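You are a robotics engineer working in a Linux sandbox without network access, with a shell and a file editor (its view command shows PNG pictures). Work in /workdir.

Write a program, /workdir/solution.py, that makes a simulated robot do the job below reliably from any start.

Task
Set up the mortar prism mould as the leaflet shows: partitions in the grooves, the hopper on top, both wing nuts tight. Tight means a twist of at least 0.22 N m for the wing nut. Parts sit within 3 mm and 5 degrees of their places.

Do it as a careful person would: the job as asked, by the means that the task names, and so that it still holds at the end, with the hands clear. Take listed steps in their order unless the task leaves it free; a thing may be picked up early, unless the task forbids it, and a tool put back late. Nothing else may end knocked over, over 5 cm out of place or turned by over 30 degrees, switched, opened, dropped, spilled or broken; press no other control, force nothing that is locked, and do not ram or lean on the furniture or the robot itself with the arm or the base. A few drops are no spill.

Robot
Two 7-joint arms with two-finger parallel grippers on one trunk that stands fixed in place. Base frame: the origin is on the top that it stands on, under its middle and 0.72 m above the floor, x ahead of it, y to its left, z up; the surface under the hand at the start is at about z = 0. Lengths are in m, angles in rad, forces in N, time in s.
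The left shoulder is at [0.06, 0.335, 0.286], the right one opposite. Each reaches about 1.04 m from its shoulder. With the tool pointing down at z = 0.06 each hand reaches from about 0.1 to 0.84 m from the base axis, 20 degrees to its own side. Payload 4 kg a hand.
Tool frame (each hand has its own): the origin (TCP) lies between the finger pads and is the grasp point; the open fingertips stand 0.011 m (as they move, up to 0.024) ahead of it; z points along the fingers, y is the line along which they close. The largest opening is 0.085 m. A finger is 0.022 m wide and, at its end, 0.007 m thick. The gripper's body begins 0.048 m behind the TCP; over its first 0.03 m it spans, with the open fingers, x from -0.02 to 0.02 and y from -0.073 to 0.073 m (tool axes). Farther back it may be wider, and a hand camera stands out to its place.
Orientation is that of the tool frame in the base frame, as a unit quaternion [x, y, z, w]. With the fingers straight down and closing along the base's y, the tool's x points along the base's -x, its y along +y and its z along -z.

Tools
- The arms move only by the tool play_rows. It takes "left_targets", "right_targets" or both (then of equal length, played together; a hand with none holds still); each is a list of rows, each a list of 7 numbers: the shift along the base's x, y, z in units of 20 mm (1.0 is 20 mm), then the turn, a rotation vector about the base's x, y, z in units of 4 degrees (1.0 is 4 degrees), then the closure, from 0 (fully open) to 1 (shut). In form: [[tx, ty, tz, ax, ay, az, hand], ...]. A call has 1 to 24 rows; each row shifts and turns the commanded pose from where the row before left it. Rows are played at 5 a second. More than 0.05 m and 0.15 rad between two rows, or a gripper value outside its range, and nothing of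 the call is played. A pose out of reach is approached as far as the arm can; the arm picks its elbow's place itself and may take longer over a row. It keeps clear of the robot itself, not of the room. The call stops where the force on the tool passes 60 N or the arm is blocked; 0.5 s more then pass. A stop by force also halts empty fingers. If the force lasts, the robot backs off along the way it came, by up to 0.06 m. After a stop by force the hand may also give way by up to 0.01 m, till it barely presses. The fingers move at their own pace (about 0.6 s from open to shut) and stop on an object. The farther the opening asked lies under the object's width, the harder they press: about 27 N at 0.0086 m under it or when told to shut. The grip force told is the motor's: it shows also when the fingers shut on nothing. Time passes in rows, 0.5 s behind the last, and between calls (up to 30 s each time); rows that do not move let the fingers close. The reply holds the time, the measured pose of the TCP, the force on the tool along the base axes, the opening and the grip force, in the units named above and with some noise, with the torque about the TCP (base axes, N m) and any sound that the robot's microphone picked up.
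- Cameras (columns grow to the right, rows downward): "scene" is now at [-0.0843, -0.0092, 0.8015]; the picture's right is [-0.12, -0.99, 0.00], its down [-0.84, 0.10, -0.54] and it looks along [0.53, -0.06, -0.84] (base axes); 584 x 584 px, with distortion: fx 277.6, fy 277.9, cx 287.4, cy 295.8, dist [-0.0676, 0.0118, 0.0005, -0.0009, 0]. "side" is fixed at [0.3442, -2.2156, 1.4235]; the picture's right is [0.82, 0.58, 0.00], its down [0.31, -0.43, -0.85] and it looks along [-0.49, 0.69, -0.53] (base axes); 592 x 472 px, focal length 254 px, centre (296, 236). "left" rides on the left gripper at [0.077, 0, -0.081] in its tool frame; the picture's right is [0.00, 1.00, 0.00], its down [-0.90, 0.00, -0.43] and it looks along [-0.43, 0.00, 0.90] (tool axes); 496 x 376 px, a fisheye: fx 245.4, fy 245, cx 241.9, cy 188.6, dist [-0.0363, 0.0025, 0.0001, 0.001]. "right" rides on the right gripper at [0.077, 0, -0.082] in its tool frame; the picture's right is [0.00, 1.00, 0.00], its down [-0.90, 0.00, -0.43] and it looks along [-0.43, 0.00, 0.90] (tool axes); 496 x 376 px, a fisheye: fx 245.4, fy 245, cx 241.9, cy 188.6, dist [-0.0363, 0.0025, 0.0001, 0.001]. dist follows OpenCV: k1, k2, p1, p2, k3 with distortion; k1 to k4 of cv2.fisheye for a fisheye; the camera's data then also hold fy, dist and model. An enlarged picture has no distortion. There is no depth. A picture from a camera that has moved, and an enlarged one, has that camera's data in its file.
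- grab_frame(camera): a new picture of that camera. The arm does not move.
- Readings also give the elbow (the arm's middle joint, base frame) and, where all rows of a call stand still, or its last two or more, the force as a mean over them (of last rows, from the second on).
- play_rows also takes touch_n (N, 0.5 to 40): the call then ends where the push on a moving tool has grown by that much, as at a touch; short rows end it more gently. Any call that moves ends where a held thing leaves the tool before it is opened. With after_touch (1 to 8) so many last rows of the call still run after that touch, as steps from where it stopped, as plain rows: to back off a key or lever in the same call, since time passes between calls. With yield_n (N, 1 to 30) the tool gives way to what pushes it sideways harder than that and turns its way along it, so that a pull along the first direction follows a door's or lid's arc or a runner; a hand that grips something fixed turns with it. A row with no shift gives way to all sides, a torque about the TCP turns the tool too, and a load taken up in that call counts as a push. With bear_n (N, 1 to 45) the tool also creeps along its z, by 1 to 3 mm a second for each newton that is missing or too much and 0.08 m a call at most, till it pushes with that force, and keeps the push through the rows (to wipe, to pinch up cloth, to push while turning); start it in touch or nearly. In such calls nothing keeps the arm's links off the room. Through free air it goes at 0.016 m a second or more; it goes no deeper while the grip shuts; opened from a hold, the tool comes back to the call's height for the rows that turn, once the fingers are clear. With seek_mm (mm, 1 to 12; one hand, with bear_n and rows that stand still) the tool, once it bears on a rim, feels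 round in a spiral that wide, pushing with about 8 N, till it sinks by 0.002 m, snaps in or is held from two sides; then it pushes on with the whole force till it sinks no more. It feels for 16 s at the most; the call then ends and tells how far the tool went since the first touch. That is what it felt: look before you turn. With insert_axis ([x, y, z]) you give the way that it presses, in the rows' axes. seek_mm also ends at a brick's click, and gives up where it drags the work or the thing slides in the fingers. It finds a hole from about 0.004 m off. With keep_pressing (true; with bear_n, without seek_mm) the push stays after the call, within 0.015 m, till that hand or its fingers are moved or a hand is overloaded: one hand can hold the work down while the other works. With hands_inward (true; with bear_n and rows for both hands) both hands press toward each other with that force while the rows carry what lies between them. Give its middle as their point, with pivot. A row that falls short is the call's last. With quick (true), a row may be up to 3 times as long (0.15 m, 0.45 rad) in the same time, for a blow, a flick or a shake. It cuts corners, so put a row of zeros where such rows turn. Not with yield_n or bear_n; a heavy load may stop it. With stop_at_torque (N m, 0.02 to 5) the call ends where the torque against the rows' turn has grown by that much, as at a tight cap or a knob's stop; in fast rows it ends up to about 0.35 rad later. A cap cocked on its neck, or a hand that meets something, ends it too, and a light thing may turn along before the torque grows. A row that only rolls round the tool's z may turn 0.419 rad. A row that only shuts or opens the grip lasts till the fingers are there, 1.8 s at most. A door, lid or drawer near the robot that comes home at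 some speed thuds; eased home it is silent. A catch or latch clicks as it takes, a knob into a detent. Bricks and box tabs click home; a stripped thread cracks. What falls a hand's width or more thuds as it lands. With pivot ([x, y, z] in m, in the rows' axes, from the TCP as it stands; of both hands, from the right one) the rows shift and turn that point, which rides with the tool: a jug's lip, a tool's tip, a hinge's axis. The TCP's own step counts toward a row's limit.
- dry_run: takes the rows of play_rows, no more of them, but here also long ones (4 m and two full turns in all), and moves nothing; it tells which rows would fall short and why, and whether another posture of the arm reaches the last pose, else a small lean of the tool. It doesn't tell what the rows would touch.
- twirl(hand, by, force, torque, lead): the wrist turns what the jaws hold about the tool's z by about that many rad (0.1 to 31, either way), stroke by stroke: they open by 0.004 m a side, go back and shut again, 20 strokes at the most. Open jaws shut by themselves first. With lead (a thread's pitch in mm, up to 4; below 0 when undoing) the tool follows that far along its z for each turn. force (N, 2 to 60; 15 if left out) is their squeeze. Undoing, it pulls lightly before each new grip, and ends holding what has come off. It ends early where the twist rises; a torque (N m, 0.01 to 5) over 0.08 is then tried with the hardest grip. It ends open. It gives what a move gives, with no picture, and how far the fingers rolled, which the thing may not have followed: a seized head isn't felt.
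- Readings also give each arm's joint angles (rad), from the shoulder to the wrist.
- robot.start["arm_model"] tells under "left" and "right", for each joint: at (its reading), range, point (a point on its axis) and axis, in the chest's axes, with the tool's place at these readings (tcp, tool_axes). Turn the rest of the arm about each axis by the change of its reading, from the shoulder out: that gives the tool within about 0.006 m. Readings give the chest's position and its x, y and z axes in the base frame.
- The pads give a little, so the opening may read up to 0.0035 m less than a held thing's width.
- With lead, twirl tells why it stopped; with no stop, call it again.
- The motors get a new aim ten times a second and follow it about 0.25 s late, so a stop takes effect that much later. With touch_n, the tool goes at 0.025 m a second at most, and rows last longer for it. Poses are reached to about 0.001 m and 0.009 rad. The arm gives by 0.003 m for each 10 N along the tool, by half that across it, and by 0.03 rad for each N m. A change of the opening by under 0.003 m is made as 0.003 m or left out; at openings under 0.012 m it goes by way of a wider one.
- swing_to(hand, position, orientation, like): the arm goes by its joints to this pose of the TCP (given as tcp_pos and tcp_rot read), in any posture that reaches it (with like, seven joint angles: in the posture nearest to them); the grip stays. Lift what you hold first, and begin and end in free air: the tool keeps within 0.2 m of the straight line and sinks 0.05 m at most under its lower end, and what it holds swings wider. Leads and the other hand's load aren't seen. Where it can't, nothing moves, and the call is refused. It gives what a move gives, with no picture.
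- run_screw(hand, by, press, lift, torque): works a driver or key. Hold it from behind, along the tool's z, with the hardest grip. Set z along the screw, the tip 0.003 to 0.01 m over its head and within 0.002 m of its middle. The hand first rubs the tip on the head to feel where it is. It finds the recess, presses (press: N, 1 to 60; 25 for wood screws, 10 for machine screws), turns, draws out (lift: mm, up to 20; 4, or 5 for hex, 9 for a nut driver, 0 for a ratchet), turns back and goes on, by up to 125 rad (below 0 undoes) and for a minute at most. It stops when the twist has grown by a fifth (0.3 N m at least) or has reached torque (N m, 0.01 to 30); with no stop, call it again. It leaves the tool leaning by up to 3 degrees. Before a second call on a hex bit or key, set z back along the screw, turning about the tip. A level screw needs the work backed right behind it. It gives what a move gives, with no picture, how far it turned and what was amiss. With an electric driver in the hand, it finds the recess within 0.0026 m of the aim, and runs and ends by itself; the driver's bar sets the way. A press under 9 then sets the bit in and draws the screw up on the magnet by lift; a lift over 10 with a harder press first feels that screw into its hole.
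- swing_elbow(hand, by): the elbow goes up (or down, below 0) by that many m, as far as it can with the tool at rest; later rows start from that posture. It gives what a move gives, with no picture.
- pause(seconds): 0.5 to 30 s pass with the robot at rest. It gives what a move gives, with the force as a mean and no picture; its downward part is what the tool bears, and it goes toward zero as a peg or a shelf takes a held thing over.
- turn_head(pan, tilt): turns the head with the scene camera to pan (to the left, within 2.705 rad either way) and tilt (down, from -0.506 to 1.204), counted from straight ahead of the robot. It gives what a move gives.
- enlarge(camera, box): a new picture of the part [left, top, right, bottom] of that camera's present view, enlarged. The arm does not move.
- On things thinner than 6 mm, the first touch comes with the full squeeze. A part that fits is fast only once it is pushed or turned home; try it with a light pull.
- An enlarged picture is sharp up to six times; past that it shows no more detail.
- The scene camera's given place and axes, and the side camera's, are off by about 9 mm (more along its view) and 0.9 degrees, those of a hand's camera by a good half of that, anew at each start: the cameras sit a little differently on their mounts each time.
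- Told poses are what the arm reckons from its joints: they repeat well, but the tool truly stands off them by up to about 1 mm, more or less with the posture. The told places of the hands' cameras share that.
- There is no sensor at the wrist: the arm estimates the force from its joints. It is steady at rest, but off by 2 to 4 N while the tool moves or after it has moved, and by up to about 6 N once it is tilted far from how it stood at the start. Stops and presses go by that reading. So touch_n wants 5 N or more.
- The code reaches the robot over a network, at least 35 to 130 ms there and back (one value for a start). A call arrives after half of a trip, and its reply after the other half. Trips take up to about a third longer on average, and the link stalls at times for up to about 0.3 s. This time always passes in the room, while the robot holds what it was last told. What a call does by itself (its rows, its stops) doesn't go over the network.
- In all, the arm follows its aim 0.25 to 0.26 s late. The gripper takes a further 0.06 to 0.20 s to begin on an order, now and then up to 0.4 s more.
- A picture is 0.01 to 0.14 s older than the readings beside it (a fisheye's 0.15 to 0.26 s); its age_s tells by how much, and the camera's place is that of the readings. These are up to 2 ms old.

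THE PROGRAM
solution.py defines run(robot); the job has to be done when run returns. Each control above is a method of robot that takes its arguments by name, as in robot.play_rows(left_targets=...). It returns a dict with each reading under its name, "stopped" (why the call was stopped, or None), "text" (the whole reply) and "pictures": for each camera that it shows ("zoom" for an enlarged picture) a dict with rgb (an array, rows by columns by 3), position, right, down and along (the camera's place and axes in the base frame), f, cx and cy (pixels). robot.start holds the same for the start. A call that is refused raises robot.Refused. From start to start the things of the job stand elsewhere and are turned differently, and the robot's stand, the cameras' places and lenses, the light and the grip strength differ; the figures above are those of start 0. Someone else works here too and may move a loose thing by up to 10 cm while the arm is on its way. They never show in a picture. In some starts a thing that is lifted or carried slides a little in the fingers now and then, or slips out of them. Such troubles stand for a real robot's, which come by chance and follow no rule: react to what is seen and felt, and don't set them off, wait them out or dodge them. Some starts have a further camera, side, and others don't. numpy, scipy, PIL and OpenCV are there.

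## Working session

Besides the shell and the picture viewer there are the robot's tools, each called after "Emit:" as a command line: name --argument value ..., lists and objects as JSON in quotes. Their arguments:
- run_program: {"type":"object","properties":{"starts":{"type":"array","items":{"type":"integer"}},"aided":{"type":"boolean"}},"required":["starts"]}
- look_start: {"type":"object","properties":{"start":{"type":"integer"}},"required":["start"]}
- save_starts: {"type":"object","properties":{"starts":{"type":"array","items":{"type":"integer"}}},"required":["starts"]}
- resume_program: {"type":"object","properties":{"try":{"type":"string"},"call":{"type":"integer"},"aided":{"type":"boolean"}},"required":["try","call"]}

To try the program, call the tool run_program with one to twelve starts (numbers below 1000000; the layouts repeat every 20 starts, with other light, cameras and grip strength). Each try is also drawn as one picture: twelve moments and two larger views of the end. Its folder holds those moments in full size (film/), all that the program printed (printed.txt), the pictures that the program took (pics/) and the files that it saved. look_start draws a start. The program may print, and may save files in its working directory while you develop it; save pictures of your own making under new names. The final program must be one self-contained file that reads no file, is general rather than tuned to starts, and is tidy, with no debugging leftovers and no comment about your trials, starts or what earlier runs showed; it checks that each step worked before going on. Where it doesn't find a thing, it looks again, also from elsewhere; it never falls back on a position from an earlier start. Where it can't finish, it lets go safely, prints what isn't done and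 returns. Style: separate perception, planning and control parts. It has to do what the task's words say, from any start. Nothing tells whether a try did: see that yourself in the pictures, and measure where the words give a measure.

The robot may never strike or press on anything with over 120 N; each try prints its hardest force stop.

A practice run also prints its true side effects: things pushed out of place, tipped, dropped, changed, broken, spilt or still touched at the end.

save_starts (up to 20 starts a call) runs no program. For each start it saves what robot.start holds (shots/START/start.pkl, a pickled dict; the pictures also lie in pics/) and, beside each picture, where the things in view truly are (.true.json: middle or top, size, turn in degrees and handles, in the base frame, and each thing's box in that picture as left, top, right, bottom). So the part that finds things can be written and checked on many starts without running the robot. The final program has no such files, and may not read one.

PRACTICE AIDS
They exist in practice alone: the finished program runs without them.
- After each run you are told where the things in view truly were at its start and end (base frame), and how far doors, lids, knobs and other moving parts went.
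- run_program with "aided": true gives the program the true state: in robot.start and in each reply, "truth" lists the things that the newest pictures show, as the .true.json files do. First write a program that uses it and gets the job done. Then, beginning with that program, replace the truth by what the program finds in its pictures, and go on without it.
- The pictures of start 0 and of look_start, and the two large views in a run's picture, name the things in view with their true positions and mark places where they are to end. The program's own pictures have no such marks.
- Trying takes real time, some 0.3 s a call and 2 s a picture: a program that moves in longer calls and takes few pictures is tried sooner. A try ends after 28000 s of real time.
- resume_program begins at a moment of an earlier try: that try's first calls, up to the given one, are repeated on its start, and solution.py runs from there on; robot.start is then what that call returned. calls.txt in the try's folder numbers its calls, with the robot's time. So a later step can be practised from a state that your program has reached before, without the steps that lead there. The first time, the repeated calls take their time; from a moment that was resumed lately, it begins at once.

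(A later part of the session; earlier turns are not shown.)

```bash
cd /workdir/dev; export OMP_NUM_THREADS=1; sed -n '/^ 323 /,/^ 332 /p' ../runs/061_start138/log.txt | cut -c1-200; sed -n '323,331p' ../runs/061_start138/calls.txt | cut -c1-300; sed -n '/^ 519 /,/^ 528 /p' ../runs/061_start131/log.txt | cut -c1-200;  sed -n '/^ 306 /,/^ 356 /p' ../runs/061_start123/log.txt | cut -c1-200; sed -n '/^ 481 /,/^ 508 /p' ../runs/061_start123/log.txt | cut -c1-200
```

```text
 323 p70 660s  see partition askew (0.3390 0.5654 0.0076) 1 s0.94 was [-0.4 -0.6  1.6 -0.1  0.2 -0.7]
 323 p70 660s PLAN left edges pitch0 roll-2 bite8 open56 c6.9
 328 p70 669s   ! play_rows stopped in row 1 (left hand): the held thing left the tool; the commanded pose is now the measured one
 331 p70 673s SETBACK Lost('the jaws do not close on the partition as planned')
 357 p78 702s   ease [ 0.7 -0.1  0.5  2.   0.   1.2 -0.2]
 358 p78 709s   swing right [ 0.3334 -0.2741  0.2797] [-0.1 -0.  -0.3  2.  -0.   1.2 -0.2]
 386 p86 747s   mould [-0.2 -0.4 -0.5 -0.1 -0.1  0. ] 
 386 p86 747s   misfit partition [-0.046  -0.6861 -0.3408] 0.8
 386 p86 747s   seated? partition 0.31 394
 386 p86 747s   mould [-0.2 -0.4 -0.5 -0.1 -0.   0. ] 
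 386 p86 747s   misfit partition [-0.5547  0.0951  1.958 ] 0.3
 386 p86 747s   seated? partition 0.24 398
 386 p86 747s   mould [-0.2 -0.4 -0.5 -0.1 -0.   0. ] 
 386 p86 747s   misfit partition [0.0309 0.0505 1.688 ] 0.2
 386 p86 747s   seated? partition 0.24 398
 386 p86 747s   mould [-0.2 -0.4 -0.5 -0.1 -0.   0. ] 
 386 p86 747s   misfit partition [-1.0632 -0.0825  1.6299] 0.6
 386 p86 747s   seated? partition 0.32 430
 386 p86 747s survey partition upright (0.3428 0.4049 0.0234) -1 s0.86; partition upright (0.3342 0.4947 0.0230) -2 s0.85; partition flat (0.3372 0.5827 0.0047) 1 s0.76; partition upright (0.1532 0.49
 386 p86 747s   TRUE partition plate [0.338, 0.585, 0.005] 1.0 90 ('flat', array([-1., -2., -0.]))
 386 p86 747s ----
 386 p86 747s   ease [-0.1 -0.  -0.3  2.  -0.   1.2 -0.2]
 387 p86 773s   swing right [ 0.3331 -0.2744  0.2801] [-0.1 -0.  -0.3  2.  -0.   1.2 -0.2]
 392 p87 779s  see partition flat (0.3387 0.5826 0.0064) 1 s0.82 was [ 1.5 -0.   1.7 -0.4 -0.   0.1]
 392 p87 779s PLAN SHOVE left [  1. -48.] lean20 c15.3
 400 p87 793s SETBACK Lost('the partition had to be pushed out of a tight place')
 451 p103 853s   mould [ 0.3 -0.7 -0.3 -0.1 -0.1  0. ] 
 451 p103 853s   misfit partition [0.4519 0.1896 0.7948] 0.2
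 451 p103 853s   seated? partition 0.41 303
 451 p103 853s   mould [ 0.3 -0.7 -0.3 -0.1 -0.1  0. ] 
 451 p103 853s   misfit partition [-0.1106 -0.8106  0.6623] 0.5
 451 p103 853s   seated? partition 0.2 336
 451 p103 853s   mould [ 0.3 -0.7 -0.3 -0.1 -0.1  0. ] 
 451 p103 853s   misfit partition [-0.5481  2.3022 -0.0186] 0.2
 451 p103 853s   seated? partition 0.12 379
 451 p103 853s   mould [ 0.3 -0.7 -0.3 -0.1 -0.1  0. ] 
 451 p103 853s   misfit partition [-0.0876 -1.0915  0.2006] 0.5
 451 p103 853s   seated? partition 0.2 379
 451 p103 853s survey partition upright (0.3426 0.4047 0.0229) -1 s0.89; partition upright (0.3339 0.4949 0.0222) -1 s0.86; partition askew (0.3380 0.5562 0.0064) -0 s0.80; partition upright (0.1529 0
 451 p103 853s   TRUE partition plate [0.338, 0.558, 0.005] 0.0 90 ('askew', array([ 0., -2.,  1.]))
 451 p103 853s ----
 454 p104 877s  see partition askew (0.3396 0.5573 0.0135) -0 s1.00 was [ 1.5  1.1  7.  -0.7  0.1 -0.2]
 454 p104 877s SETBACK Lost('no part for this step can be found and taken')
 482 p112 909s   ease [ 0.9 -0.1  0.8  2.   0.1  1.2 -0.2]
 483 p112 917s   swing right [ 0.334  -0.2944  0.2794] [ 0.4 -0.   0.3  2.   0.   1.2 -0.1]
 514 p120 958s   mould [ 0.2 -0.2 -0.5 -0.1 -0.1  0.1] 
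 514 p120 958s   misfit partition [1.931  0.1562 1.2541] 0.3
 514 p120 958s   seated? partition 0.34 325
 514 p120 958s   mould [ 0.2 -0.2 -0.5 -0.1 -0.1  0. ] 
 514 p120 958s   misfit partition [-0.2973  0.0334  1.8109] 0.4
 514 p120 958s   seated? partition 0.3 413
 514 p120 958s   mould [ 0.2 -0.2 -0.5 -0.1 -0.1  0. ] 
 514 p120 958s   misfit partition [-0.7452  0.0559  2.0572] 0.1
 514 p120 958s   seated? partition 0.27 397
 514 p120 958s   mould [ 0.2 -0.2 -0.5 -0.1 -0.1  0.1] 
 514 p120 958s   misfit partition [-1.1427  0.0197  1.9111] 0.6
 514 p120 958s   seated? partition 0.27 413
 514 p120 958s survey partition upright (0.3427 0.4048 0.0237) -1 s0.86; partition upright (0.3339 0.4949 0.0232) -1 s0.83; partition askew (0.3401 0.5564 0.0062) 1 s0.80; partition upright (0.1550 0.
 514 p120 958s   TRUE partition plate [0.338, 0.558, 0.005] 0.0 90 ('askew', array([ 2., -2.,  1.]))
 514 p120 958s ----
 514 p120 958s   ease [ 0.4 -0.   0.3  2.   0.   1.2 -0.1]
 515 p120 981s   swing right [ 0.3345 -0.2943  0.2791] [ 0.4 -0.   0.2  2.   0.   1.2 -0.1]
 519 p120 996s   swing left [0.3801 0.1301 0.1999] [ 1.4  1.2  2.   1.9 -1.   1.8 -2.5]
 524 p121 1003s  see partition askew (0.3380 0.5574 0.0069) 0 s0.93 was [-2.1  1.   0.7  0.1 -0.6 -0.6]
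 524 p121 1003s PLAN left edges pitch0 roll-1 bite6 open57 c9.0
 529 p121 1011s   grasp w=0.0400 32.2
 537 p121 1027s    elbow off [-0.0168 -0.0308  0.005 ] [-0.12  0.5   0.41  2.35 -1.03  1.27  1.35] [-0.29  0.48  0.18  2.34 -1.    1.17  1.29]
 537 p121 1027s   offer left [ 363.3 -113.7  140.3  138.1   -0.1   -0.1] [ 1.2  0.7  0.7  2.1 -1.6  1.   0.7] [-0.3  0.5  0.2  2.3 -1.   1.2  1.3] [-17.5   0.   26.5 180.    0.    0. ]
 539 p122 1027s   offered [-1.2  0.2  0.1 -0.3  0.1 -0.2] 0.98 167
 541 p122 1030s   offer left [ 363.3 -113.7  140.2  138.2   -0.1   -0.1] [ 1.2  0.7  0.7  2.1 -1.6  1.   0.7] [-0.3  0.5  0.2  2.3 -1.   1.2  1.3] [-17.5   0.   26.5 180.    0.    0. ]
 544 p122 1035s   grasp w=0.0112 31.5
 544 p122 1035s   taken [ 0.5  0.6  0.8 -1.  -0.3  0.4] [-0.7 -3.   2.3] [-1.7  1.8 -1.8]
 551 p122 1047s    elbow off [-0.0116  0.0265 -0.01  ] [ 0.81  0.68  0.48  1.72 -0.4   0.84 -0.15] [ 0.91  0.71  0.66  1.72 -0.56  0.9  -0.  ]
 554 p124 1048s   held [-0.5  0.2 -0.  -0.5  0.   0.5] 0.91 259
 556 p124 1052s   down [ 479.2 -102.3   46.9 -179.7    0.9    0.2] [ 1.6 -1.  -1.3] 0.0101
 560 p125 1056s      truth [([0.496, -0.102, 0.02], 179.0, 0)] [ 0.496  -0.102   0.0195]
 560 p125 1056s ----
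 562 p125 1064s   ease [ 1.  -0.1  0.9  2.   0.1  1.2 -0.2]
 563 p125 1072s   swing right [ 0.3344 -0.2953  0.2798] [ 0.3 -0.   0.2  2.   0.   1.2 -0.1]
 568 p126 1083s  see partition askew (0.1559 0.5035 0.0267) -15 s0.57 was [21.6 -2.8  0.5  5.7  1.8  9.4]
 568 p126 1083s SETBACK Lost('no part for this step can be found and taken')
 596 p134 1125s   ease [ 1.1 -0.1  0.8  2.   0.1  1.2 -0.3]
 597 p134 1132s   swing right [ 0.3334 -0.2747  0.2794] [-0.8 -0.  -1.   2.  -0.   1.2 -0.2]
 603 p135 1142s    elbow off [-0.0471  0.0047  0.0417] [ 1.06  1.05  2.33  2.02 -0.73  1.9  -1.56] [ 1.17  0.93  2.24  2.02 -0.7   1.76 -1.71]
 607 p136 1167s   swing left [0.3602 0.1054 0.2794] [ 1.4  0.3  1.   1.8 -0.2  1.2  2.8]
 612 p138 1187s   swing left [0.3337 0.1058 0.2799] [ 1.6  0.2  1.1  1.8 -0.2  1.2 -0.4]
 621 p142 1194s   ease [ 1.3 -0.5  1.5  1.9  0.5  1.3 -0. ]
 622 p142 1197s   swing left [0.3333 0.5054 0.2796] [ 0.7  0.2  1.5  1.9 -0.2  1.2  0.9]
 622 p142 1197s   mould [ 0.2 -0.5 -0.6 -0.1 -0.1  0. ] 
 622 p142 1197s   misfit partition [ 0.6917 -0.4147  0.5645] 0.3
 622 p142 1197s   seated? partition 0.3 349
 622 p142 1197s   mould [ 0.2 -0.5 -0.6 -0.1 -0.   0. ] 
 622 p142 1197s   misfit partition [-1.2527 -0.8203  0.5784] 0.2
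 622 p142 1197s   seated? partition 0.16 360
 622 p142 1197s   mould [ 0.2 -0.5 -0.6 -0.1 -0.   0. ] 
 622 p142 1197s   misfit partition [0.1112 0.0657 1.7813] 0.2
 622 p142 1197s   seated? partition 0.25 398
 622 p142 1197s   mould [ 0.2 -0.5 -0.6 -0.1 -0.   0.1] 
 622 p142 1197s   misfit partition [-1.5745 -0.0644  2.2527] 0.4
 622 p142 1197s   seated? partition 0.32 426
 622 p142 1197s survey partition upright (0.3421 0.4053 0.0230) -1 s0.93; partition upright (0.3338 0.4951 0.0230) -2 s0.93; partition upright (0.4975 -0.0995 0.0205) -0 s0.69; partition upright (0.15
 622 p142 1197s ----
 622 p142 1197s   ease [-0.8 -0.  -1.   2.  -0.   1.2 -0.2]
 623 p142 1230s   swing right [ 0.3328 -0.2748  0.2798] [-0.8 -0.  -1.   2.  -0.   1.2 -0.2]
 627 p143 1234s  see partition upright (0.3414 0.4060 0.0234) -0 s0.84 was [-0.7  0.7  0.4 -0.5  0.   0.6]
 627 p143 1234s PLAN left slot pitch0 roll0 bite20 open26 c1.2
 632 p143 1241s   grasp w=0.0101 32.1
 641 p145 1251s   held [ 1.7  0.2 -0.7 -0.7  0.   0.1] 0.9 225
 645 p147 1254s   held [ 0.4 -0.2  0.2  0.1  0.   0. ] 0.89 258
 645 p147 1254s   mould [ 0.7  0.9 -0.1 -0.2  0.1  0.2] 
 646 p147 1259s    nosed [-2.  -0.4 -1.  -0.  -3.6 -0. ] [-0.8 -3.1 -3.8] [0.58, -0.1, -0.05]
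 647 p147 1264s    felt [ 0.1  0.5 -8.7  0.1  0.3 -0. ] [-2.4 -1.4 -5.3] [0.24, -0.1, 0.12]
 648 p148 1264s      truth [([0.259, 0.108, 0.063], -90.0, 0)] [0.2594 0.1059 0.0633]
 649 p148 1267s   lowered [-0.1  0.6  0.4  0.1  0.3 -0. ] [-0.7 -2.1 -4.8]
 654 p149 1271s   mould [ 1.3  0.2  0.3 -0.2  0.3 -0.1] 
 654 p149 1271s   misfit partition [-0.1204 -0.4019 -0.4217] 0.8
 654 p149 1271s   seated? partition 0.98 207
 654 p149 1271s ----
 654 p149 1271s   ease [-0.8 -0.  -1.   2.  -0.   1.2 -0.2]
 655 p149 1274s   swing right [ 0.3329 -0.2751  0.2797] [ 0.  -0.  -0.2  2.  -0.   1.2 -0.2]
 660 p150 1280s  see partition upright (0.3330 0.4958 0.0231) -1 s0.91 was [-0.9  0.7  0.1 -0.1  0.   0.6]
 660 p150 1280s PLAN left slot pitch0 roll0 bite20 open26 c1.4
 665 p150 1287s   grasp w=0.0101 32.1
 673 p152 1298s   held [ 1.1 -0.   3.  -0.7  0.   0.1] 0.9 203
 677 p154 1300s   held [-0.   0.4  0.2  0.5  0.   0. ] 0.88 287
 677 p154 1300s   mould [ 1.5  0.5  0.1 -0.3  0.1  0. ] 
 678 p154 1305s    nosed [-1.8 -0.1 -1.2  0.3 -3.5  0.2] [-2.4 -2.  -5.9] [0.32, -0.31, -0.06]
 679 p154 1310s    felt [-0.4  0.2 -8.1  0.1 -0.   0.2] [-2.3 -0.3 -4.4] [0.16, -0.19, 0.06]
 680 p155 1310s      truth [([0.309, 0.108, 0.063], -90.0, 0)] [0.3098 0.1065 0.064 ]
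 681 p155 1313s   lowered [0.2 0.  1.1 0.  0.1 0.2] [-2.6 -0.2 -5. ]
 686 p156 1317s   mould [ 1.4  0.3  0.3 -0.3  0.1 -0. ] 
 686 p156 1317s   misfit partition [-0.2055 -0.4984 -0.0923] 0.8
 686 p156 1317s   seated? partition 1.0 218
 686 p156 1317s ----
 689 p156 1323s   ease [ 1.4 -0.2  1.8  1.9  0.2  1.2  0.4]
 690 p156 1325s   swing left [0.3334 0.5056 0.2794] [ 0.7  0.3  1.6  1.9 -0.3  1.3  1. ]
 690 p156 1325s   ease [ 0.  -0.  -0.2  2.  -0.   1.2 -0.2]
 691 p156 1330s   swing right [ 0.3325 -0.275   0.2802] [ 0.  -0.  -0.2  2.  -0.   1.2 -0.2]
 695 p157 1334s  see partition upright (0.4961 -0.1016 0.0336) -0 s0.89 was [-1.4 -2.3 13.2  0.9 -0.   0.1]
 695 p157 1334s PLAN right slot pitch0 roll0 bite20 open26 c2.1
 700 p157 1341s   grasp w=0.0101 31.8
 708 p159 1349s   held [-0.1 -0.5 -7.8 -0.5  0.   0.2] 0.9 193
 712 p161 1351s   held [ 0.   0.3 -5.5 -0.2 -0.  -0.1] 0.88 255
 712 p161 1351s   mould [ 0.9  0.2  0.1 -0.1  0.1 -0.4] 
 713 p161 1356s    nosed [-2.2 -0.4 -0.9 -0.1 -3.1 -0.4] [ 0.2  1.5 -4.6] [-0.27, -0.05, -0.11]
 714 p161 1361s    felt [-1.3 -0.1 -9.4 -0.3  0.2  0.3] [ 0.7 -0.3 -4.8] [-0.12, -0.06, -0.05]
 715 p162 1361s      truth [([0.359, 0.107, 0.062], -90.0, 0)] [0.3592 0.1074 0.0627]
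 716 p162 1364s   lowered [-0.8 -0.2  0.5 -0.3  0.1  0.3] [ 1.  -0.2 -5.3]
 721 p163 1368s   mould [ 0.8 -0.1  0.  -0.1 -0.  -0.4] 
 721 p163 1368s   misfit partition [ 0.0313 -0.4656  0.0019] 0.6
 721 p163 1368s   seated? partition 1.0 200
 721 p163 1368s ----
 724 p163 1374s   ease [-0.1 -0.  -0.2  2.  -0.   1.2 -0.1]
 725 p163 1378s   swing right [ 0.3328 -0.2942  0.2798] [ 0.4 -0.1  0.3  2.   0.   1.2 -0.2]
 729 p164 1382s  see partition upright (0.1549 0.4933 0.0227) -15 s0.57 was [ 1.9  0.1  2.  -0.3  0.2  0.5]
 729 p164 1382s PLAN left slot pitch-35 roll1 bite20 open26 c2.6
 734 p164 1391s   grasp w=0.0101 32.0
 738 p164 1398s   swing left [0.4078 0.0969 0.2005] [ 1.3  0.8  0.8  1.4 -0.   1.5  1. ]
 743 p166 1401s   held [-0.9 -0.4 -6.6  0.4 -0.1  0.7] 0.7 228
 747 p168 1403s   held [-0.   0.2  0.2  0.4  0.  -0.1] 0.64 228
 747 p168 1403s   mould [ 0.5  0.2 -1.1 -0.1 -0.  -0.1] 
 748 p168 1408s    nosed [-2.8  0.5 -1.4  0.1 -3.3  0.1] [-2.5 -2.2 -4.6] [-0.14, -0.14, -0.31]
 749 p168 1413s    felt [-0.2  0.1 -7.9 -0.  -0.1 -0. ] [-2.7 -1.3 -3.6] [-0.1, -0.18, -0.47]
 750 p169 1413s      truth [([0.409, 0.108, 0.063], 90.0, 1)] [0.4087 0.1062 0.063 ]
 751 p169 1416s   lowered [-0.1 -0.1  1.3  0.   0.1  0.1] [-1.6 -3.3 -3.9]
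 756 p170 1420s   mould [ 1.1  0.4 -1.1 -0.  -0.2 -0.3] 
 756 p170 1420s   misfit partition [-0.3963 -0.4499  0.404 ] 0.4
 756 p170 1420s   seated? partition 0.99 150
 756 p170 1420s ----
 759 p170 1425s   ease [ 0.4 -0.   0.3  2.   0.   1.2 -0.2]
 760 p170 1431s   swing right [ 0.3337 -0.2936  0.2798] [ 0.5 -0.1  0.4  2.   0.   1.2 -0.2]
 762 p170 1437s   swing right [ 0.2745 -0.1707  0.2   ] [-0.2  0.2 -1.   2.2  0.2  0.9 -0.7]
 765 p171 1440s  see hopper upright (0.2735 -0.1712 0.0002) 5 s0.99 was [ 0.1  0.8  2.3  0.9 -1.2 -0. ]
 765 p171 1440s PLAN right slot pitch-12 roll-0 bite18 open72 c2.0
 770 p171 1447s   grasp w=0.0562 31.8
 777 p172 1455s   held [ 0.3 -0.2  0.3  0.5 -0.3  0.3] 0.97 317
 780 p173 1458s   held [-0.1  0.3 -0.2 -0.1  0.  -0.1] 0.98 321
 780 p173 1458s   mould [-0.3  0.4  0.1  0.   0.1  0. ] 
 782 p173 1462s   lowered [ 0.  -0.   0.4  0.1  0.   0.1] [-0.3 -0.7 -3.9]
 787 p174 1466s   mould [-0.1  0.2 -0.2  0.   0.1  0. ] 
 787 p174 1466s   misfit hopper [0.1424 0.325  0.2123] 0.3
 787 p174 1466s   seated? hopper 0.99 420
 787 p174 1466s ----
 790 p174 1472s   ease [-0.8 -0.  -0.9  2.  -0.   1.2 -0.1]
 791 p174 1475s   swing right [ 0.3343 -0.2933  0.28  ] [ 0.1 -0.  -0.   2.  -0.   1.2 -0.1]
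 796 p175 1482s  see sleeve upright (0.4927 0.1775 0.0130) 0 s0.91 was [-0.3 -0.7  0.1 -0.   0.  -0. ]
 796 p175 1482s PLAN left slot pitch0 roll-0 bite16 open38 c1.2
 801 p175 1489s   grasp w=0.0220 31.5
 808 p176 1496s   held [-0.5 -0.6 -0.   0.1 -1.3  0. ] 0.94 89
 811 p177 1498s   held [-0.2  0.1 -0.3 -0.  -0.1  0. ] 0.96 89
 811 p177 1498s   mould [ 1.6  0.8 -0.2 -0.1 -0.1  0.1] 
 814 p177 1503s   lowered [-0.1 -0.3 -0.3  0.1  0.2 -0.1] [-2.6 -2.2  1.6]
 819 p178 1507s   mould [ 0.9  0.9 -0.  -0.   0.  -0. ] 
 819 p178 1507s   misfit sleeve [ 0.0126 -0.5929 -0.519 ] 0.1
 819 p178 1507s   seated? sleeve 0.95 71
 819 p178 1507s ----
 819 p178 1507s   ease [ 0.1 -0.  -0.   2.  -0.   1.2 -0.1]
 820 p178 1513s   swing right [ 0.334  -0.2935  0.2805] [ 0.1 -0.  -0.   2.  -0.   1.2 -0.1]
 825 p179 1518s  see sleeve upright (0.4357 -0.0516 0.0130) -0 s0.98 was [-1.4 -3.5  0.1 -0.   0.  -0. ]
 825 p179 1518s PLAN left slot pitch0 roll0 bite16 open38 c1.6
 830 p179 1525s   grasp w=0.0216 31.6
 834 p179 1532s   swing left [ 0.3332 -0.0222  0.2002] [ 1.3  0.5  0.6  1.7 -0.3  1.1  0.4]
 838 p180 1534s   held [-0.6 -0.2  0.   0.2 -0.7  0. ] 0.93 90
 841 p181 1537s   held [-0.2 -0.  -0.3  0.1 -0.3  0. ] 0.91 90
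 841 p181 1537s   mould [-0.5  0.1  0.1 -0.1 -0.   0.1] 
 844 p181 1540s    seek from 33.5
 845 p181 1553s   ! play_rows the left tool went since the first touch: [-0.0013, 0.0008, -0.0006] stopped in row 2 (left hand): it sank and bears again, or is held from two sides; the commanded pose 
 846 p181 1554s   lowered [-1.9 -0.4 -1.2  0.5 -1.3 -0. ] [-2.4 -1.8  0.9]
 851 p182 1558s   mould [-0.2  0.4  0.1 -0.  -0.  -0. ] 
 851 p182 1558s   misfit sleeve [-0.9676  0.1454  0.0567] 0.0
 851 p182 1558s   seated? sleeve 0.91 73
 851 p182 1558s ----
 851 p182 1558s   ease [ 0.1 -0.  -0.   2.  -0.   1.2 -0.1]
 852 p182 1564s   swing right [ 0.3339 -0.2934  0.2802] [ 0.4 -0.   0.3  2.   0.   1.2 -0.1]
< truncated lines 215-601 >
...0.2826 -0.4724  0.2799] [ 1.4  0.2  2.2  2.  -0.2  1.2  0.9]
 541 p115 1044s    elbow off [-0.0499  0.0104  0.0392] [ 1.17  0.99  2.43  2.12 -0.6   1.83 -1.52] [ 1.3   0.87  2.37  2.13 -0.58  1.71 -1.66]
 545 p116 1073s   swing left [0.36   0.1082 0.2795] [ 1.4  0.3  1.   1.8 -0.2  1.2  2.8]
 549 p117 1084s   swing left [ 0.2822 -0.0923  0.2793] [ 1.5  0.5  0.6  1.4 -0.3  1.3  2.3]
 553 p119 1108s   swing left [ 0.2818 -0.0921  0.28  ] [ 1.5  0.5  0.6  1.4 -0.3  1.4 -0.8]
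 562 p123 1123s   ease [ 1.1 -0.1  0.8  2.   0.1  1.2 -0. ]
 563 p123 1127s   swing left [0.3328 0.2686 0.281 ] [ 1.8  0.3  2.   2.  -0.3  1.3  0.5]
 563 p123 1127s   mould [ 1.5  0.1 -0.4  0.  -0.5 -0. ] 
 563 p123 1127s   misfit partition [-0.1132  0.9941 -0.2506] 0.6
 563 p123 1127s   seated? partition 1.0 324
 563 p123 1127s   mould [ 0.2  0.1 -0.3  0.  -0.  -0.1] 
 563 p123 1127s   misfit hopper [-2.0252 -0.0482 -3.9539] 1.7
 563 p123 1127s   seated? hopper 0.36 933
 563 p123 1127s survey hopper upright (0.4290 -0.3707 -0.0011) -2 s0.82; sleeve upright (0.4634 -0.0883 0.0127) 0 s0.86; sleeve upright (0.4448 0.1468 0.0129) -0 s0.84; wing nut lying (0.4306 0.0185 0
 563 p123 1127s ----
 568 p124 1137s  see hopper upright (0.4282 -0.3697 0.0001) -1 s0.99 was [-0.7  1.1  1.2  0.4  0.5  0.3]
 568 p124 1137s PLAN right slot pitch0 roll-0 bite18 open72 c1.4
 573 p124 1144s   grasp w=0.0560 21.4
 577 p124 1149s    refused [ 2.2 -0.4  2.1  1.9  0.4  1.  -0.3] [ 1.6  0.2  0.9  2.1 -0.2  1.   1. ]
 577 p124 1149s    replan [ 2.211 -0.421  2.105  1.941  0.426  1.018 -0.325]
 579 p124 1151s    refused [ 2.1 -0.3  2.   1.7  0.3  1.3 -0.2] [ 0.8  0.1  0.   1.8 -0.   1.3  0.8]
 579 p124 1151s    replan [ 2.082 -0.284  1.991  1.728  0.269  1.302 -0.173]
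 580 p124 1151s    refused [ 2.1 -0.3  2.   1.7  0.3  1.3 -0.2] [ 0.1  0.3 -0.9  2.   0.3  1.   0.4]
 580 p124 1151s    replan [ 2.082 -0.284  1.991  1.728  0.269  1.302 -0.173]
 581 p124 1151s    refused [ 2.1 -0.3  2.   1.7  0.3  1.3 -0.2] [-0.2  0.8 -1.7  2.   0.9  1.4 -0.2]
 581 p124 1151s    replan [ 2.082 -0.284  1.991  1.728  0.269  1.302 -0.173]
 582 p124 1158s   swing right [ 0.4276 -0.3694  0.3005] [ 2.  -0.7  1.4  1.7  0.7  1.6 -0.7]
 583 p124 1164s   swing right [ 0.2838 -0.0922  0.1698] [ 1.5  0.3  0.8  2.1 -0.3  0.8  1.1]
 586 p125 1166s   held [-1.5 -0.7  0.1  0.  -0.2 -0.1] 0.94 338
 589 p126 1168s   held [-0.1 -0.2 -0.3  0.  -0.  -0. ] 0.98 339
 589 p126 1168s   mould [-0.2 -0.3 -0.1 -0.   0.  -0.1] 
 591 p126 1173s   lowered [ 0.4 -0.3  0.8 -0.5  0.1 -0.1] [-0.6 -1.3 -3.7]
 596 p127 1177s   mould [-0.3 -0.2 -0.2 -0.   0.  -0. ] 
 596 p127 1177s   misfit hopper [0.0784 0.6355 0.3224] 0.3
 596 p127 1177s   seated? hopper 0.99 414
 596 p127 1177s ----
 600 p128 1182s  see sleeve upright (0.4619 -0.0885 0.0130) -0 s0.98 was [-1.5 -0.2  0.3  0.  -0.  -0. ]
 600 p128 1182s PLAN right slot pitch0 roll0 bite16 open38 c1.3
 605 p128 1189s   grasp w=0.0221 22.0
 610 p128 1201s   swing right [ 0.2838 -0.2197  0.2   ] [-0.6  0.1 -1.1  2.2  0.1  0.9  0.5]
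 614 p129 1204s   held [-0.5 -0.5 -0.5  0.1  0.4 -0. ] 0.96 90
 617 p130 1207s   held [-0.3 -0.1 -0.5  0.1 -0.   0. ] 0.95 88
 617 p130 1207s   mould [ 0.6 -0.1 -0.2 -0.  -0.1 -0. ] 
 619 p130 1211s   lowered [ 0.1 -0.6 -0.  -0.  -0.4  0.1] [ 1.2 -1.9  1.2]
 624 p131 1215s   mould [ 0.4  0.2 -0.1 -0.   0.   0. ] 
 624 p131 1215s   misfit sleeve [ 0.8199 -0.0977 -0.0932] 0.1
 624 p131 1215s   seated? sleeve 1.0 73
 624 p131 1215s ----
 626 p131 1219s   ease [-1.1 -0.  -0.4  2.  -0.   1.2  0.7]
 627 p131 1223s   swing right [ 0.2813 -0.4932  0.2803] [-0.3 -0.   0.3  2.   0.   1.2  0.6]
 631 p132 1227s  see sleeve upright (0.4428 0.1461 0.0130) -0 s0.95 was [-2.  -0.7  0.1 -0.   0.  -0. ]
 631 p132 1227s PLAN left slot pitch0 roll0 bite16 open38 c1.3
 636 p132 1234s   grasp w=0.0216 22.0
 640 p132 1242s   swing left [0.2815 0.0353 0.2002] [ 1.2  0.3  0.4  1.9 -0.1  1.   0.3]
 644 p133 1245s   held [-0.5 -0.7 -1.5  0.1 -0.6  0. ] 0.97 87
 647 p134 1247s   held [-0.1  0.2 -0.   0.2 -0.2  0. ] 0.96 88
 647 p134 1247s   mould [ 1.   0.1 -0.2 -0.  -0.1  0. ] 
 649 p134 1251s   lowered [ 0.1 -0.4 -0.2  0.   0.3  0.3] [1.  2.3 2.7]
 654 p135 1255s   mould [ 0.5 -0.1 -0.  -0.   0.  -0.1] 
 654 p135 1255s   misfit sleeve [ 0.2431 -0.3887 -0.371 ] 0.3
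 654 p135 1255s   seated? sleeve 0.98 70
 654 p135 1255s ----
 654 p135 1255s   ease [-0.3 -0.   0.3  2.   0.   1.2  0.6]
 655 p135 1262s   swing right [ 0.2818 -0.4934  0.2803] [-0.2 -0.1  0.4  2.   0.   1.2  0.6]
 658 p135 1270s   swing left [ 0.2233 -0.2933  0.1998] [ 1.3  0.9  0.   0.8 -0.   1.5 -1.1]
 661 p136 1272s  see wing nut upright (0.2222 -0.2928 0.0100) 172 s0.88 was [ 1.6 -0.1 -0.2 -0.  -0.   4.3]
 661 p136 1272s PLAN left slot pitch0 roll-0 bite10 open34 c2.4
 666 p136 1279s   grasp w=0.0179 21.9
 670 p136 1289s   swing left [ 0.1572 -0.2275  0.1998] [ 1.3  0.7 -0.2  1.2  0.1  1.2 -2.3]
 676 p137 1296s   held [-0.   1.2 -0.   0.1 -0.8  0.4] 0.94 135
 679 p138 1298s   held [-0.1 -0.1 -0.5 -0.1 -1.8 -0.4] 0.94 135
 679 p138 1298s   mould [ 0.5  0.3 -0.3 -0.  -0.1 -0.1] 
 681 p138 1301s   lowered [-0.1  0.4  0.1 -0.1 -0.1 -0.1] [2.  1.2 1.5]
 683 p138 1310s started [   1.4   -1.5   -0.2   -0.    -0.2 -135.3] 0.0173 [ 7.  -2.3 -2.8] [0.16, 0.19, 0.27]
 688 p139 1315s   mould [-0.1  0.   0.   0.   0.  -0.1] 
 688 p139 1315s   misfit wing nut [ 0.4055  0.0345 -0.524 ] 0.1
 688 p139 1315s   seated? wing nut 0.97 146
 688 p139 1315s ----
 692 p139 1323s   ease [-0.7 -0.2 -0.6  2.1 -0.1  1.2  0.1]
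 693 p139 1332s   swing left [0.2825 0.3076 0.2797] [ 2.5  0.2  2.6  2.1 -0.1  1.2  0.2]
 693 p139 1332s   ease [-0.2 -0.1  0.4  2.   0.   1.2  0.6]
 694 p139 1338s   swing right [ 0.2817 -0.4933  0.2799] [-0.2 -0.   0.5  2.   0.   1.2  0.6]
 700 p140 1348s  see wing nut lying (0.4298 0.0177 0.0090) -10 s0.89 was [ -0.6  -0.9  -0.2  -0.8 -15.2  -0.1]
 700 p140 1348s PLAN right -> wing nut upright (0.2860 -0.3330 0.0100) 170 s1.00 pitch0 roll-0 bite4 open29 c5.8
 705 p140 1357s   grasp w=0.0131 21.4
 713 p141 1369s   held [-0.9 -0.5  0.7  0.2 -0.4  0.4] 0.95 95
 715 p141 1373s   down [ 281.4 -353.4   25.9 -122.3   10.8   -6.6] [-0.2 -2.1  4. ] 0.0131
 719 p142 1377s      truth [([0.286, -0.335, 0.013], 174.0, 0)] [ 0.286 -0.333  0.   ]
 719 p142 1377s ----
 721 p142 1381s   ease [-0.8 -0.  -0.2  2.  -0.   1.2  0.6]
 722 p142 1385s   swing right [ 0.2826 -0.492   0.2805] [-2.2  0.2 -1.7  2.   0.2  1.2  0.4]
 724 p142 1390s   swing left [0.2826 0.3072 0.2796] [ 1.8  0.5  2.3  2.1 -0.3  1.3  0.6]
 725 p142 1394s   swing left [0.4198 0.1301 0.2802] [ 1.2  0.4  1.   1.6 -0.3  1.3 -0.2]
 726 p142 1396s   swing left [ 0.4201 -0.0706  0.2798] [ 1.3  0.7  0.8  1.2 -0.5  1.5 -0.5]
 727 p142 1399s   swing left [ 0.2853 -0.3334  0.1503] [ 1.3  1.2  0.5  0.4 -0.4  1.6 -1. ]
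 730 p143 1401s  see wing nut upright (0.2853 -0.3350 0.0100) 173 s0.95 was [ 0.3  2.1 -0.  -0.   0.   3.5]
 730 p143 1401s PLAN left slot pitch0 roll-0 bite10 open34 c2.9
 735 p143 1408s   grasp w=0.0179 22.2
 739 p143 1416s   swing left [ 0.2827 -0.2202  0.1676] [ 1.3  0.8  0.2  1.1 -0.1  1.2 -1.1]
 742 p144 1417s   held [-0.6  0.5 -0.2 -0.  -1.   0.6] 0.9 144
 745 p145 1420s   held [-0.1 -0.  -0.1 -0.   0.1 -0.5] 0.94 143
 745 p145 1420s   mould [-0.2  0.1  0.1 -0.  -0.   0. ] 
 747 p145 1423s   lowered [-0.3  0.2  0.6  0.2  0.  -0.2] [1.1 0.2 1.4]
 749 p145 1429s started [  1.5  -0.8   0.1  -0.    0.6 180. ] 0.0179 [ 5.1  0.  -4.2] [-0.05, 0.05, 0.32]
 754 p146 1434s   mould [-0.4 -0.4 -0.   0.   0.  -0. ] 
 754 p146 1434s   misfit wing nut [ 0.0877  0.1304 -0.0428] 0.4
 754 p146 1434s   seated? wing nut 0.96 137
 764 p147 1452s   mould [ 0.2 -0.7  0.1 -0.  -0.   0.1] 
 764 p147 1452s   misfit wing nut [0.0006 0.3936 0.064 ] 0.6
 764 p147 1452s   seated? wing nut 0.98 137
 768 p147 1460s stroke 0 10 [ 283.7223 -220.1158  111.4052] 180 0.0179 [-6.  -0.8  0. ] [0.38, 0.16, 0.06]
 772 p147 1469s stroke 1 10 [ 283.2723 -220.1758  111.4052] 180 0.0168 [-5.  -0.9 -0.1] [0.25, 0.38, 0.0]
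 776 p147 1479s stroke 2 10 [ 282.8973 -220.2433  111.4052] 180 0.0163 [-10.5   1.8   1. ] [0.27, 0.13, 0.08]
 780 p147 1488s stroke 3 10 [ 282.1098 -220.1083  111.4052] 180 0.0168 [-15.4   2.9   2.2] [0.19, 0.29, 0.15]
 784 p147 1498s stroke 4 10 [ 280.9548 -219.8908  111.4052] 179 0.0168 [-13.7   1.    1.1] [0.28, 0.4, 0.04]
 788 p147 1508s stroke 5 10 [ 279.9273 -219.8158  111.4052] 180 0.0163 [-13.1   2.1   0.4] [0.33, 0.28, 0.19]
 792 p147 1517s stroke 6 10 [ 278.9448 -219.6583  111.4052] 179 0.0168 [-9.1  0.5  1.1] [0.37, 0.32, 0.13]
 796 p147 1527s stroke 7 10 [ 278.2623 -219.6208  111.4052] 180 0.0168 [-2.5 -3.  -0.6] [0.26, 0.19, 0.25]
 800 p147 1536s stroke 8 10 [ 278.0748 -219.8458  111.4052] 180 0.0163 [14.5 -4.7 -2.1] [0.01, -0.31, 0.06]
 804 p147 1546s stroke 9 10 [ 279.1623 -220.1983  111.4052] 179 0.0168 [15.9 -3.9  0.1] [0.05, -0.17, -0.2]
 809 p148 1550s   mould [ 0.7  0.2 -0.1  0.   0.   0.2] 
 809 p148 1550s   misfit wing nut [-0.2371 -0.2474 -5.629 ] 0.1
 809 p148 1550s   seated? wing nut 0.96 144
 810 p149 1550s      truth [([0.283, -0.22, 0.097], 24.0, 0), ([0.283, 0.036, 0.103], 29.0, 0)] 
 811 p150 1550s      truth [([0.284, -0.22, 0.071], -61.0, 0), ([0.283, 0.035, 0.071], -109.0, 0)] 
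 813 p150 1554s   ease [-0.5 -0.   0.1  2.   0.   1.2  0.6]
 814 p150 1560s   swing right [ 0.2818 -0.4915  0.2804] [-2.2  0.2 -1.7  2.   0.2  1.2  0.4]
 818 p151 1564s   mould [ 0.8  0.4 -0.1 -0.  -0.  -0.1] 
 818 p151 1564s   misfit wing nut [-0.8933 -0.2103 -0.4667] 0.1
 818 p151 1564s   seated? wing nut 0.95 136
 822 p151 1572s stroke 0 9 [281.9473  36.1056 111.4052] 180 0.0179 [4.5 0.4 0.4] [0.23, 0.0, 0.18]
 826 p151 1582s stroke 1 9 [282.2848  36.1356 111.4052] 180 0.0179 [ 3.7 -1.3  1.3] [0.04, -0.16, 0.17]
 830 p151 1591s stroke 2 9 [282.5623  36.0381 111.4052] 180 0.0179 [ 1.8 -2.8  0.8] [-0.09, -0.04, 0.41]
 834 p151 1600s stroke 3 9 [282.6973  35.8281 111.4052] 180 0.0173 [ 4.8  0.2 -1.1] [-0.06, 0.3, 0.06]
 838 p151 1610s stroke 4 9 [283.0573  35.8431 111.4052] 180 0.0168 [ 0.4 -3.8  0.5] [0.02, 0.07, 0.19]
 842 p151 1618s stroke 5 9 [283.0873  35.5581 111.4052] 180 0.0163 [-0.8 -1.7  0.9] [0.25, 0.07, 0.17]
 846 p151 1627s stroke 6 9 [283.0273  35.4306 111.4052] 180 0.0168 [0.6 0.3 0.4] [0.05, 0.0, 0.19]
 850 p151 1636s stroke 7 9 [283.0723  35.4531 111.4052] 180 0.0168 [-2.1 -0.4 -0.6] [0.2, 0.05, 0.17]
 854 p151 1645s stroke 8 9 [282.9148  35.4231 111.4052] 180 0.0168 [ 5.9  0.2 -0.1] [0.04, 0.17, 0.14]
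 859 p151 1658s stroke 9 9 [283.3573  35.4381 111.4052] 180 0.0168 [-3.8 -1.7 -0.6] [0.03, -0.18, 0.07]
 864 p151 1671s stroke 10 9 [283.0723  35.3106 111.4052] 180 0.0168 [-5.5 -2.8  0.2] [-0.01, 0.31, 0.25]
 868 p151 1681s   ! play_rows stopped in row 12 (left hand): the torque grew by the amount asked; the commanded pose is now the measured one
 869 p151 1682s    twist 76.9 0.0168 0.4 0.18
 870 p151 1683s    twist 78.2 0.0173 0.43 0.18
 871 p151 1684s    twist 79.7 0.0173 0.42 0.18
 872 p151 1684s    twist 81.0 0.0173 0.45 0.18
 873 p151 1685s    twist 82.6 0.0173 0.54 0.18
 874 p151 1686s    twist 83.8 0.0173 0.52 0.18
 875 p151 1687s    twist 85.6 0.0176 0.55 0.18
 876 p151 1688s    twist 86.5 0.0176 0.55 0.18
 877 p151 1689s   ! play_rows stopped in row 3 (left hand): the torque grew by the amount asked; the commanded pose is now the measured one
 878 p151 1690s    twist 104.9 0.0192 0.77 0.18
 878 p151 1690s stroke 11 9 [282.6598  35.1006 111.4052] 105 0.0192 [-0.8  1.2  0.6] [-0.07, -0.07, 0.77]
 883 p152 1694s   mould [ 0.   0.1  0.   0.   0.  -0. ] 
 883 p152 1694s   misfit wing nut [ 0.7098  0.1769 -7.4035] 0.2
 883 p152 1694s   seated? wing nut 0.92 151
 884 p153 1694s      truth [([0.283, -0.22, 0.097], 24.0, 0), ([0.283, 0.036, 0.096], 138.0, 0)] 
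 885 p154 1694s      truth [([0.284, -0.22, 0.072], -61.0, 0), ([0.283, 0.035, 0.071], -109.0, 0)] 
 888 p154 1708s   swing left [0.3795 0.1295 0.2004] [ 0.8  0.3  0.3  1.9 -0.1  1.  -0.9]
 892 p155 1713s   mould [ 0.5  0.3 -0.   0.  -0.  -0. ] 
 892 p155 1713s   misfit wing nut [-0.8138  0.1162 -6.1314] 0.2
 892 p155 1713s   seated? wing nut 0.97 137
 896 p155 1727s   ! play_rows stopped in row 24 (left hand): the torque grew by the amount asked; the commanded pose is now the measured one
 897 p155 1728s    twist 164.6 0.0168 0.32 0.13
 898 p155 1728s    twist 165.9 0.0168 0.28 0.13
 899 p155 1729s    twist 167.5 0.0168 0.36 0.13
 900 p155 1730s    twist 168.8 0.0168 0.33 0.13
 901 p155 1731s    twist 170.2 0.0168 0.37 0.13
 902 p155 1732s    twist 171.4 0.0168 0.33 0.13
 903 p155 1733s    twist 173.2 0.0168 0.31 0.13
 904 p155 1734s    twist 174.5 0.0168 0.34 0.13
 904 p155 1734s stroke 0 0 [ 282.1212 -219.7304  111.4052] 175 0.0168 [2.4 1.1 0.8] [-0.16, 0.13, 0.34]
 908 p155 1743s   ! play_rows stopped in row 9 (left hand): the torque grew by the amount asked; the commanded pose is now the measured one
 909 p155 1744s    twist 55.6 0.0179 0.97 0.33
 909 p155 1744s stroke 1 0 [ 282.3012 -219.6479  111.4052] 56 0.0179 [ 0.8  0.6 -0.8] [-0.08, 0.29, 0.97]
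 914 p156 1748s   mould [ 0.3  0.2 -0.   0.  -0.   0.1] 
 914 p156 1748s   misfit wing nut [-0.8271  0.216  -7.2741] 0.2
 914 p156 1748s   seated? wing nut 0.93 144
 915 p157 1748s      truth [([0.283, -0.22, 0.097], -180.0, 0), ([0.283, 0.036, 0.096], 138.0, 0)] 
 916 p158 1748s      truth [([0.283, -0.22, 0.071], -61.0, 0), ([0.283, 0.035, 0.071], -109.0, 0)] 
 917 p158 1755s    replan [ 1.436  0.548  0.895  1.566 -0.447  1.243 -0.093]
 918 p158 1765s    replan [ 1.086  0.421  0.908  1.564 -0.339  1.321  0.382]
 920 p158 1776s   ease [ 1.5 -0.1  1.1  2.   0.1  1.2 -0.4]
 921 p158 1779s   swing left [0.3322 0.2269 0.2799] [ 1.9  0.3  1.9  2.  -0.3  1.3  0.1]
 923 p158 1788s   swing right [0.2814 0.0365 0.2006] [ 0.3  0.8 -1.3  1.7  0.8  1.3  0.7]
 926 p159 1789s   mould [-1.   0.3 -0.1 -0.  -0.   0.1] 
 926 p159 1789s   misfit wing nut [ 0.3635 -0.4379 -7.5207] 0.0
 926 p159 1789s   seated? wing nut 0.92 124
 930 p159 1796s   ! play_rows stopped in row 6 (right hand): the torque grew by the amount asked; the commanded pose is now the measured one
 931 p159 1796s    twist 31.4 0.0179 0.64 0.06
 931 p159 1796s stroke 0 -1 [283.8003  36.0308 111.4052] 31 0.0179 [-0.2 -0.7  0.2] [0.04, -0.18, 0.64]
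 936 p160 1801s   mould [-0.   0.6 -0.  -0.  -0.  -0. ] 
 936 p160 1801s   misfit wing nut [-0.9883 -0.6917 -7.5463] 0.1
 936 p160 1801s   seated? wing nut 0.91 142
 937 p161 1801s      truth [([0.283, -0.22, 0.097], -180.0, 0), ([0.283, 0.036, 0.096], 138.0, 0)] 
 938 p162 1801s      truth [([0.283, -0.22, 0.071], -61.0, 0), ([0.283, 0.035, 0.071], -109.0, 0)] 
 940 p162 1806s    elbow off [ 0.001  -0.0313 -0.017 ] [-1.94  0.51 -1.83  1.97  0.51  1.35 -0.05] [-1.88  0.59 -1.87  1.96  0.57  1.4  -0.15]
 941 p162 1807s   ease [-1.9  0.6 -1.9  2.   0.6  1.4 -0.2]
 942 p162 1810s   swing right [ 0.2822 -0.4912  0.2796] [-2.3  0.1 -1.7  2.   0.1  1.2  0.6]
 942 p162 1810s END
```

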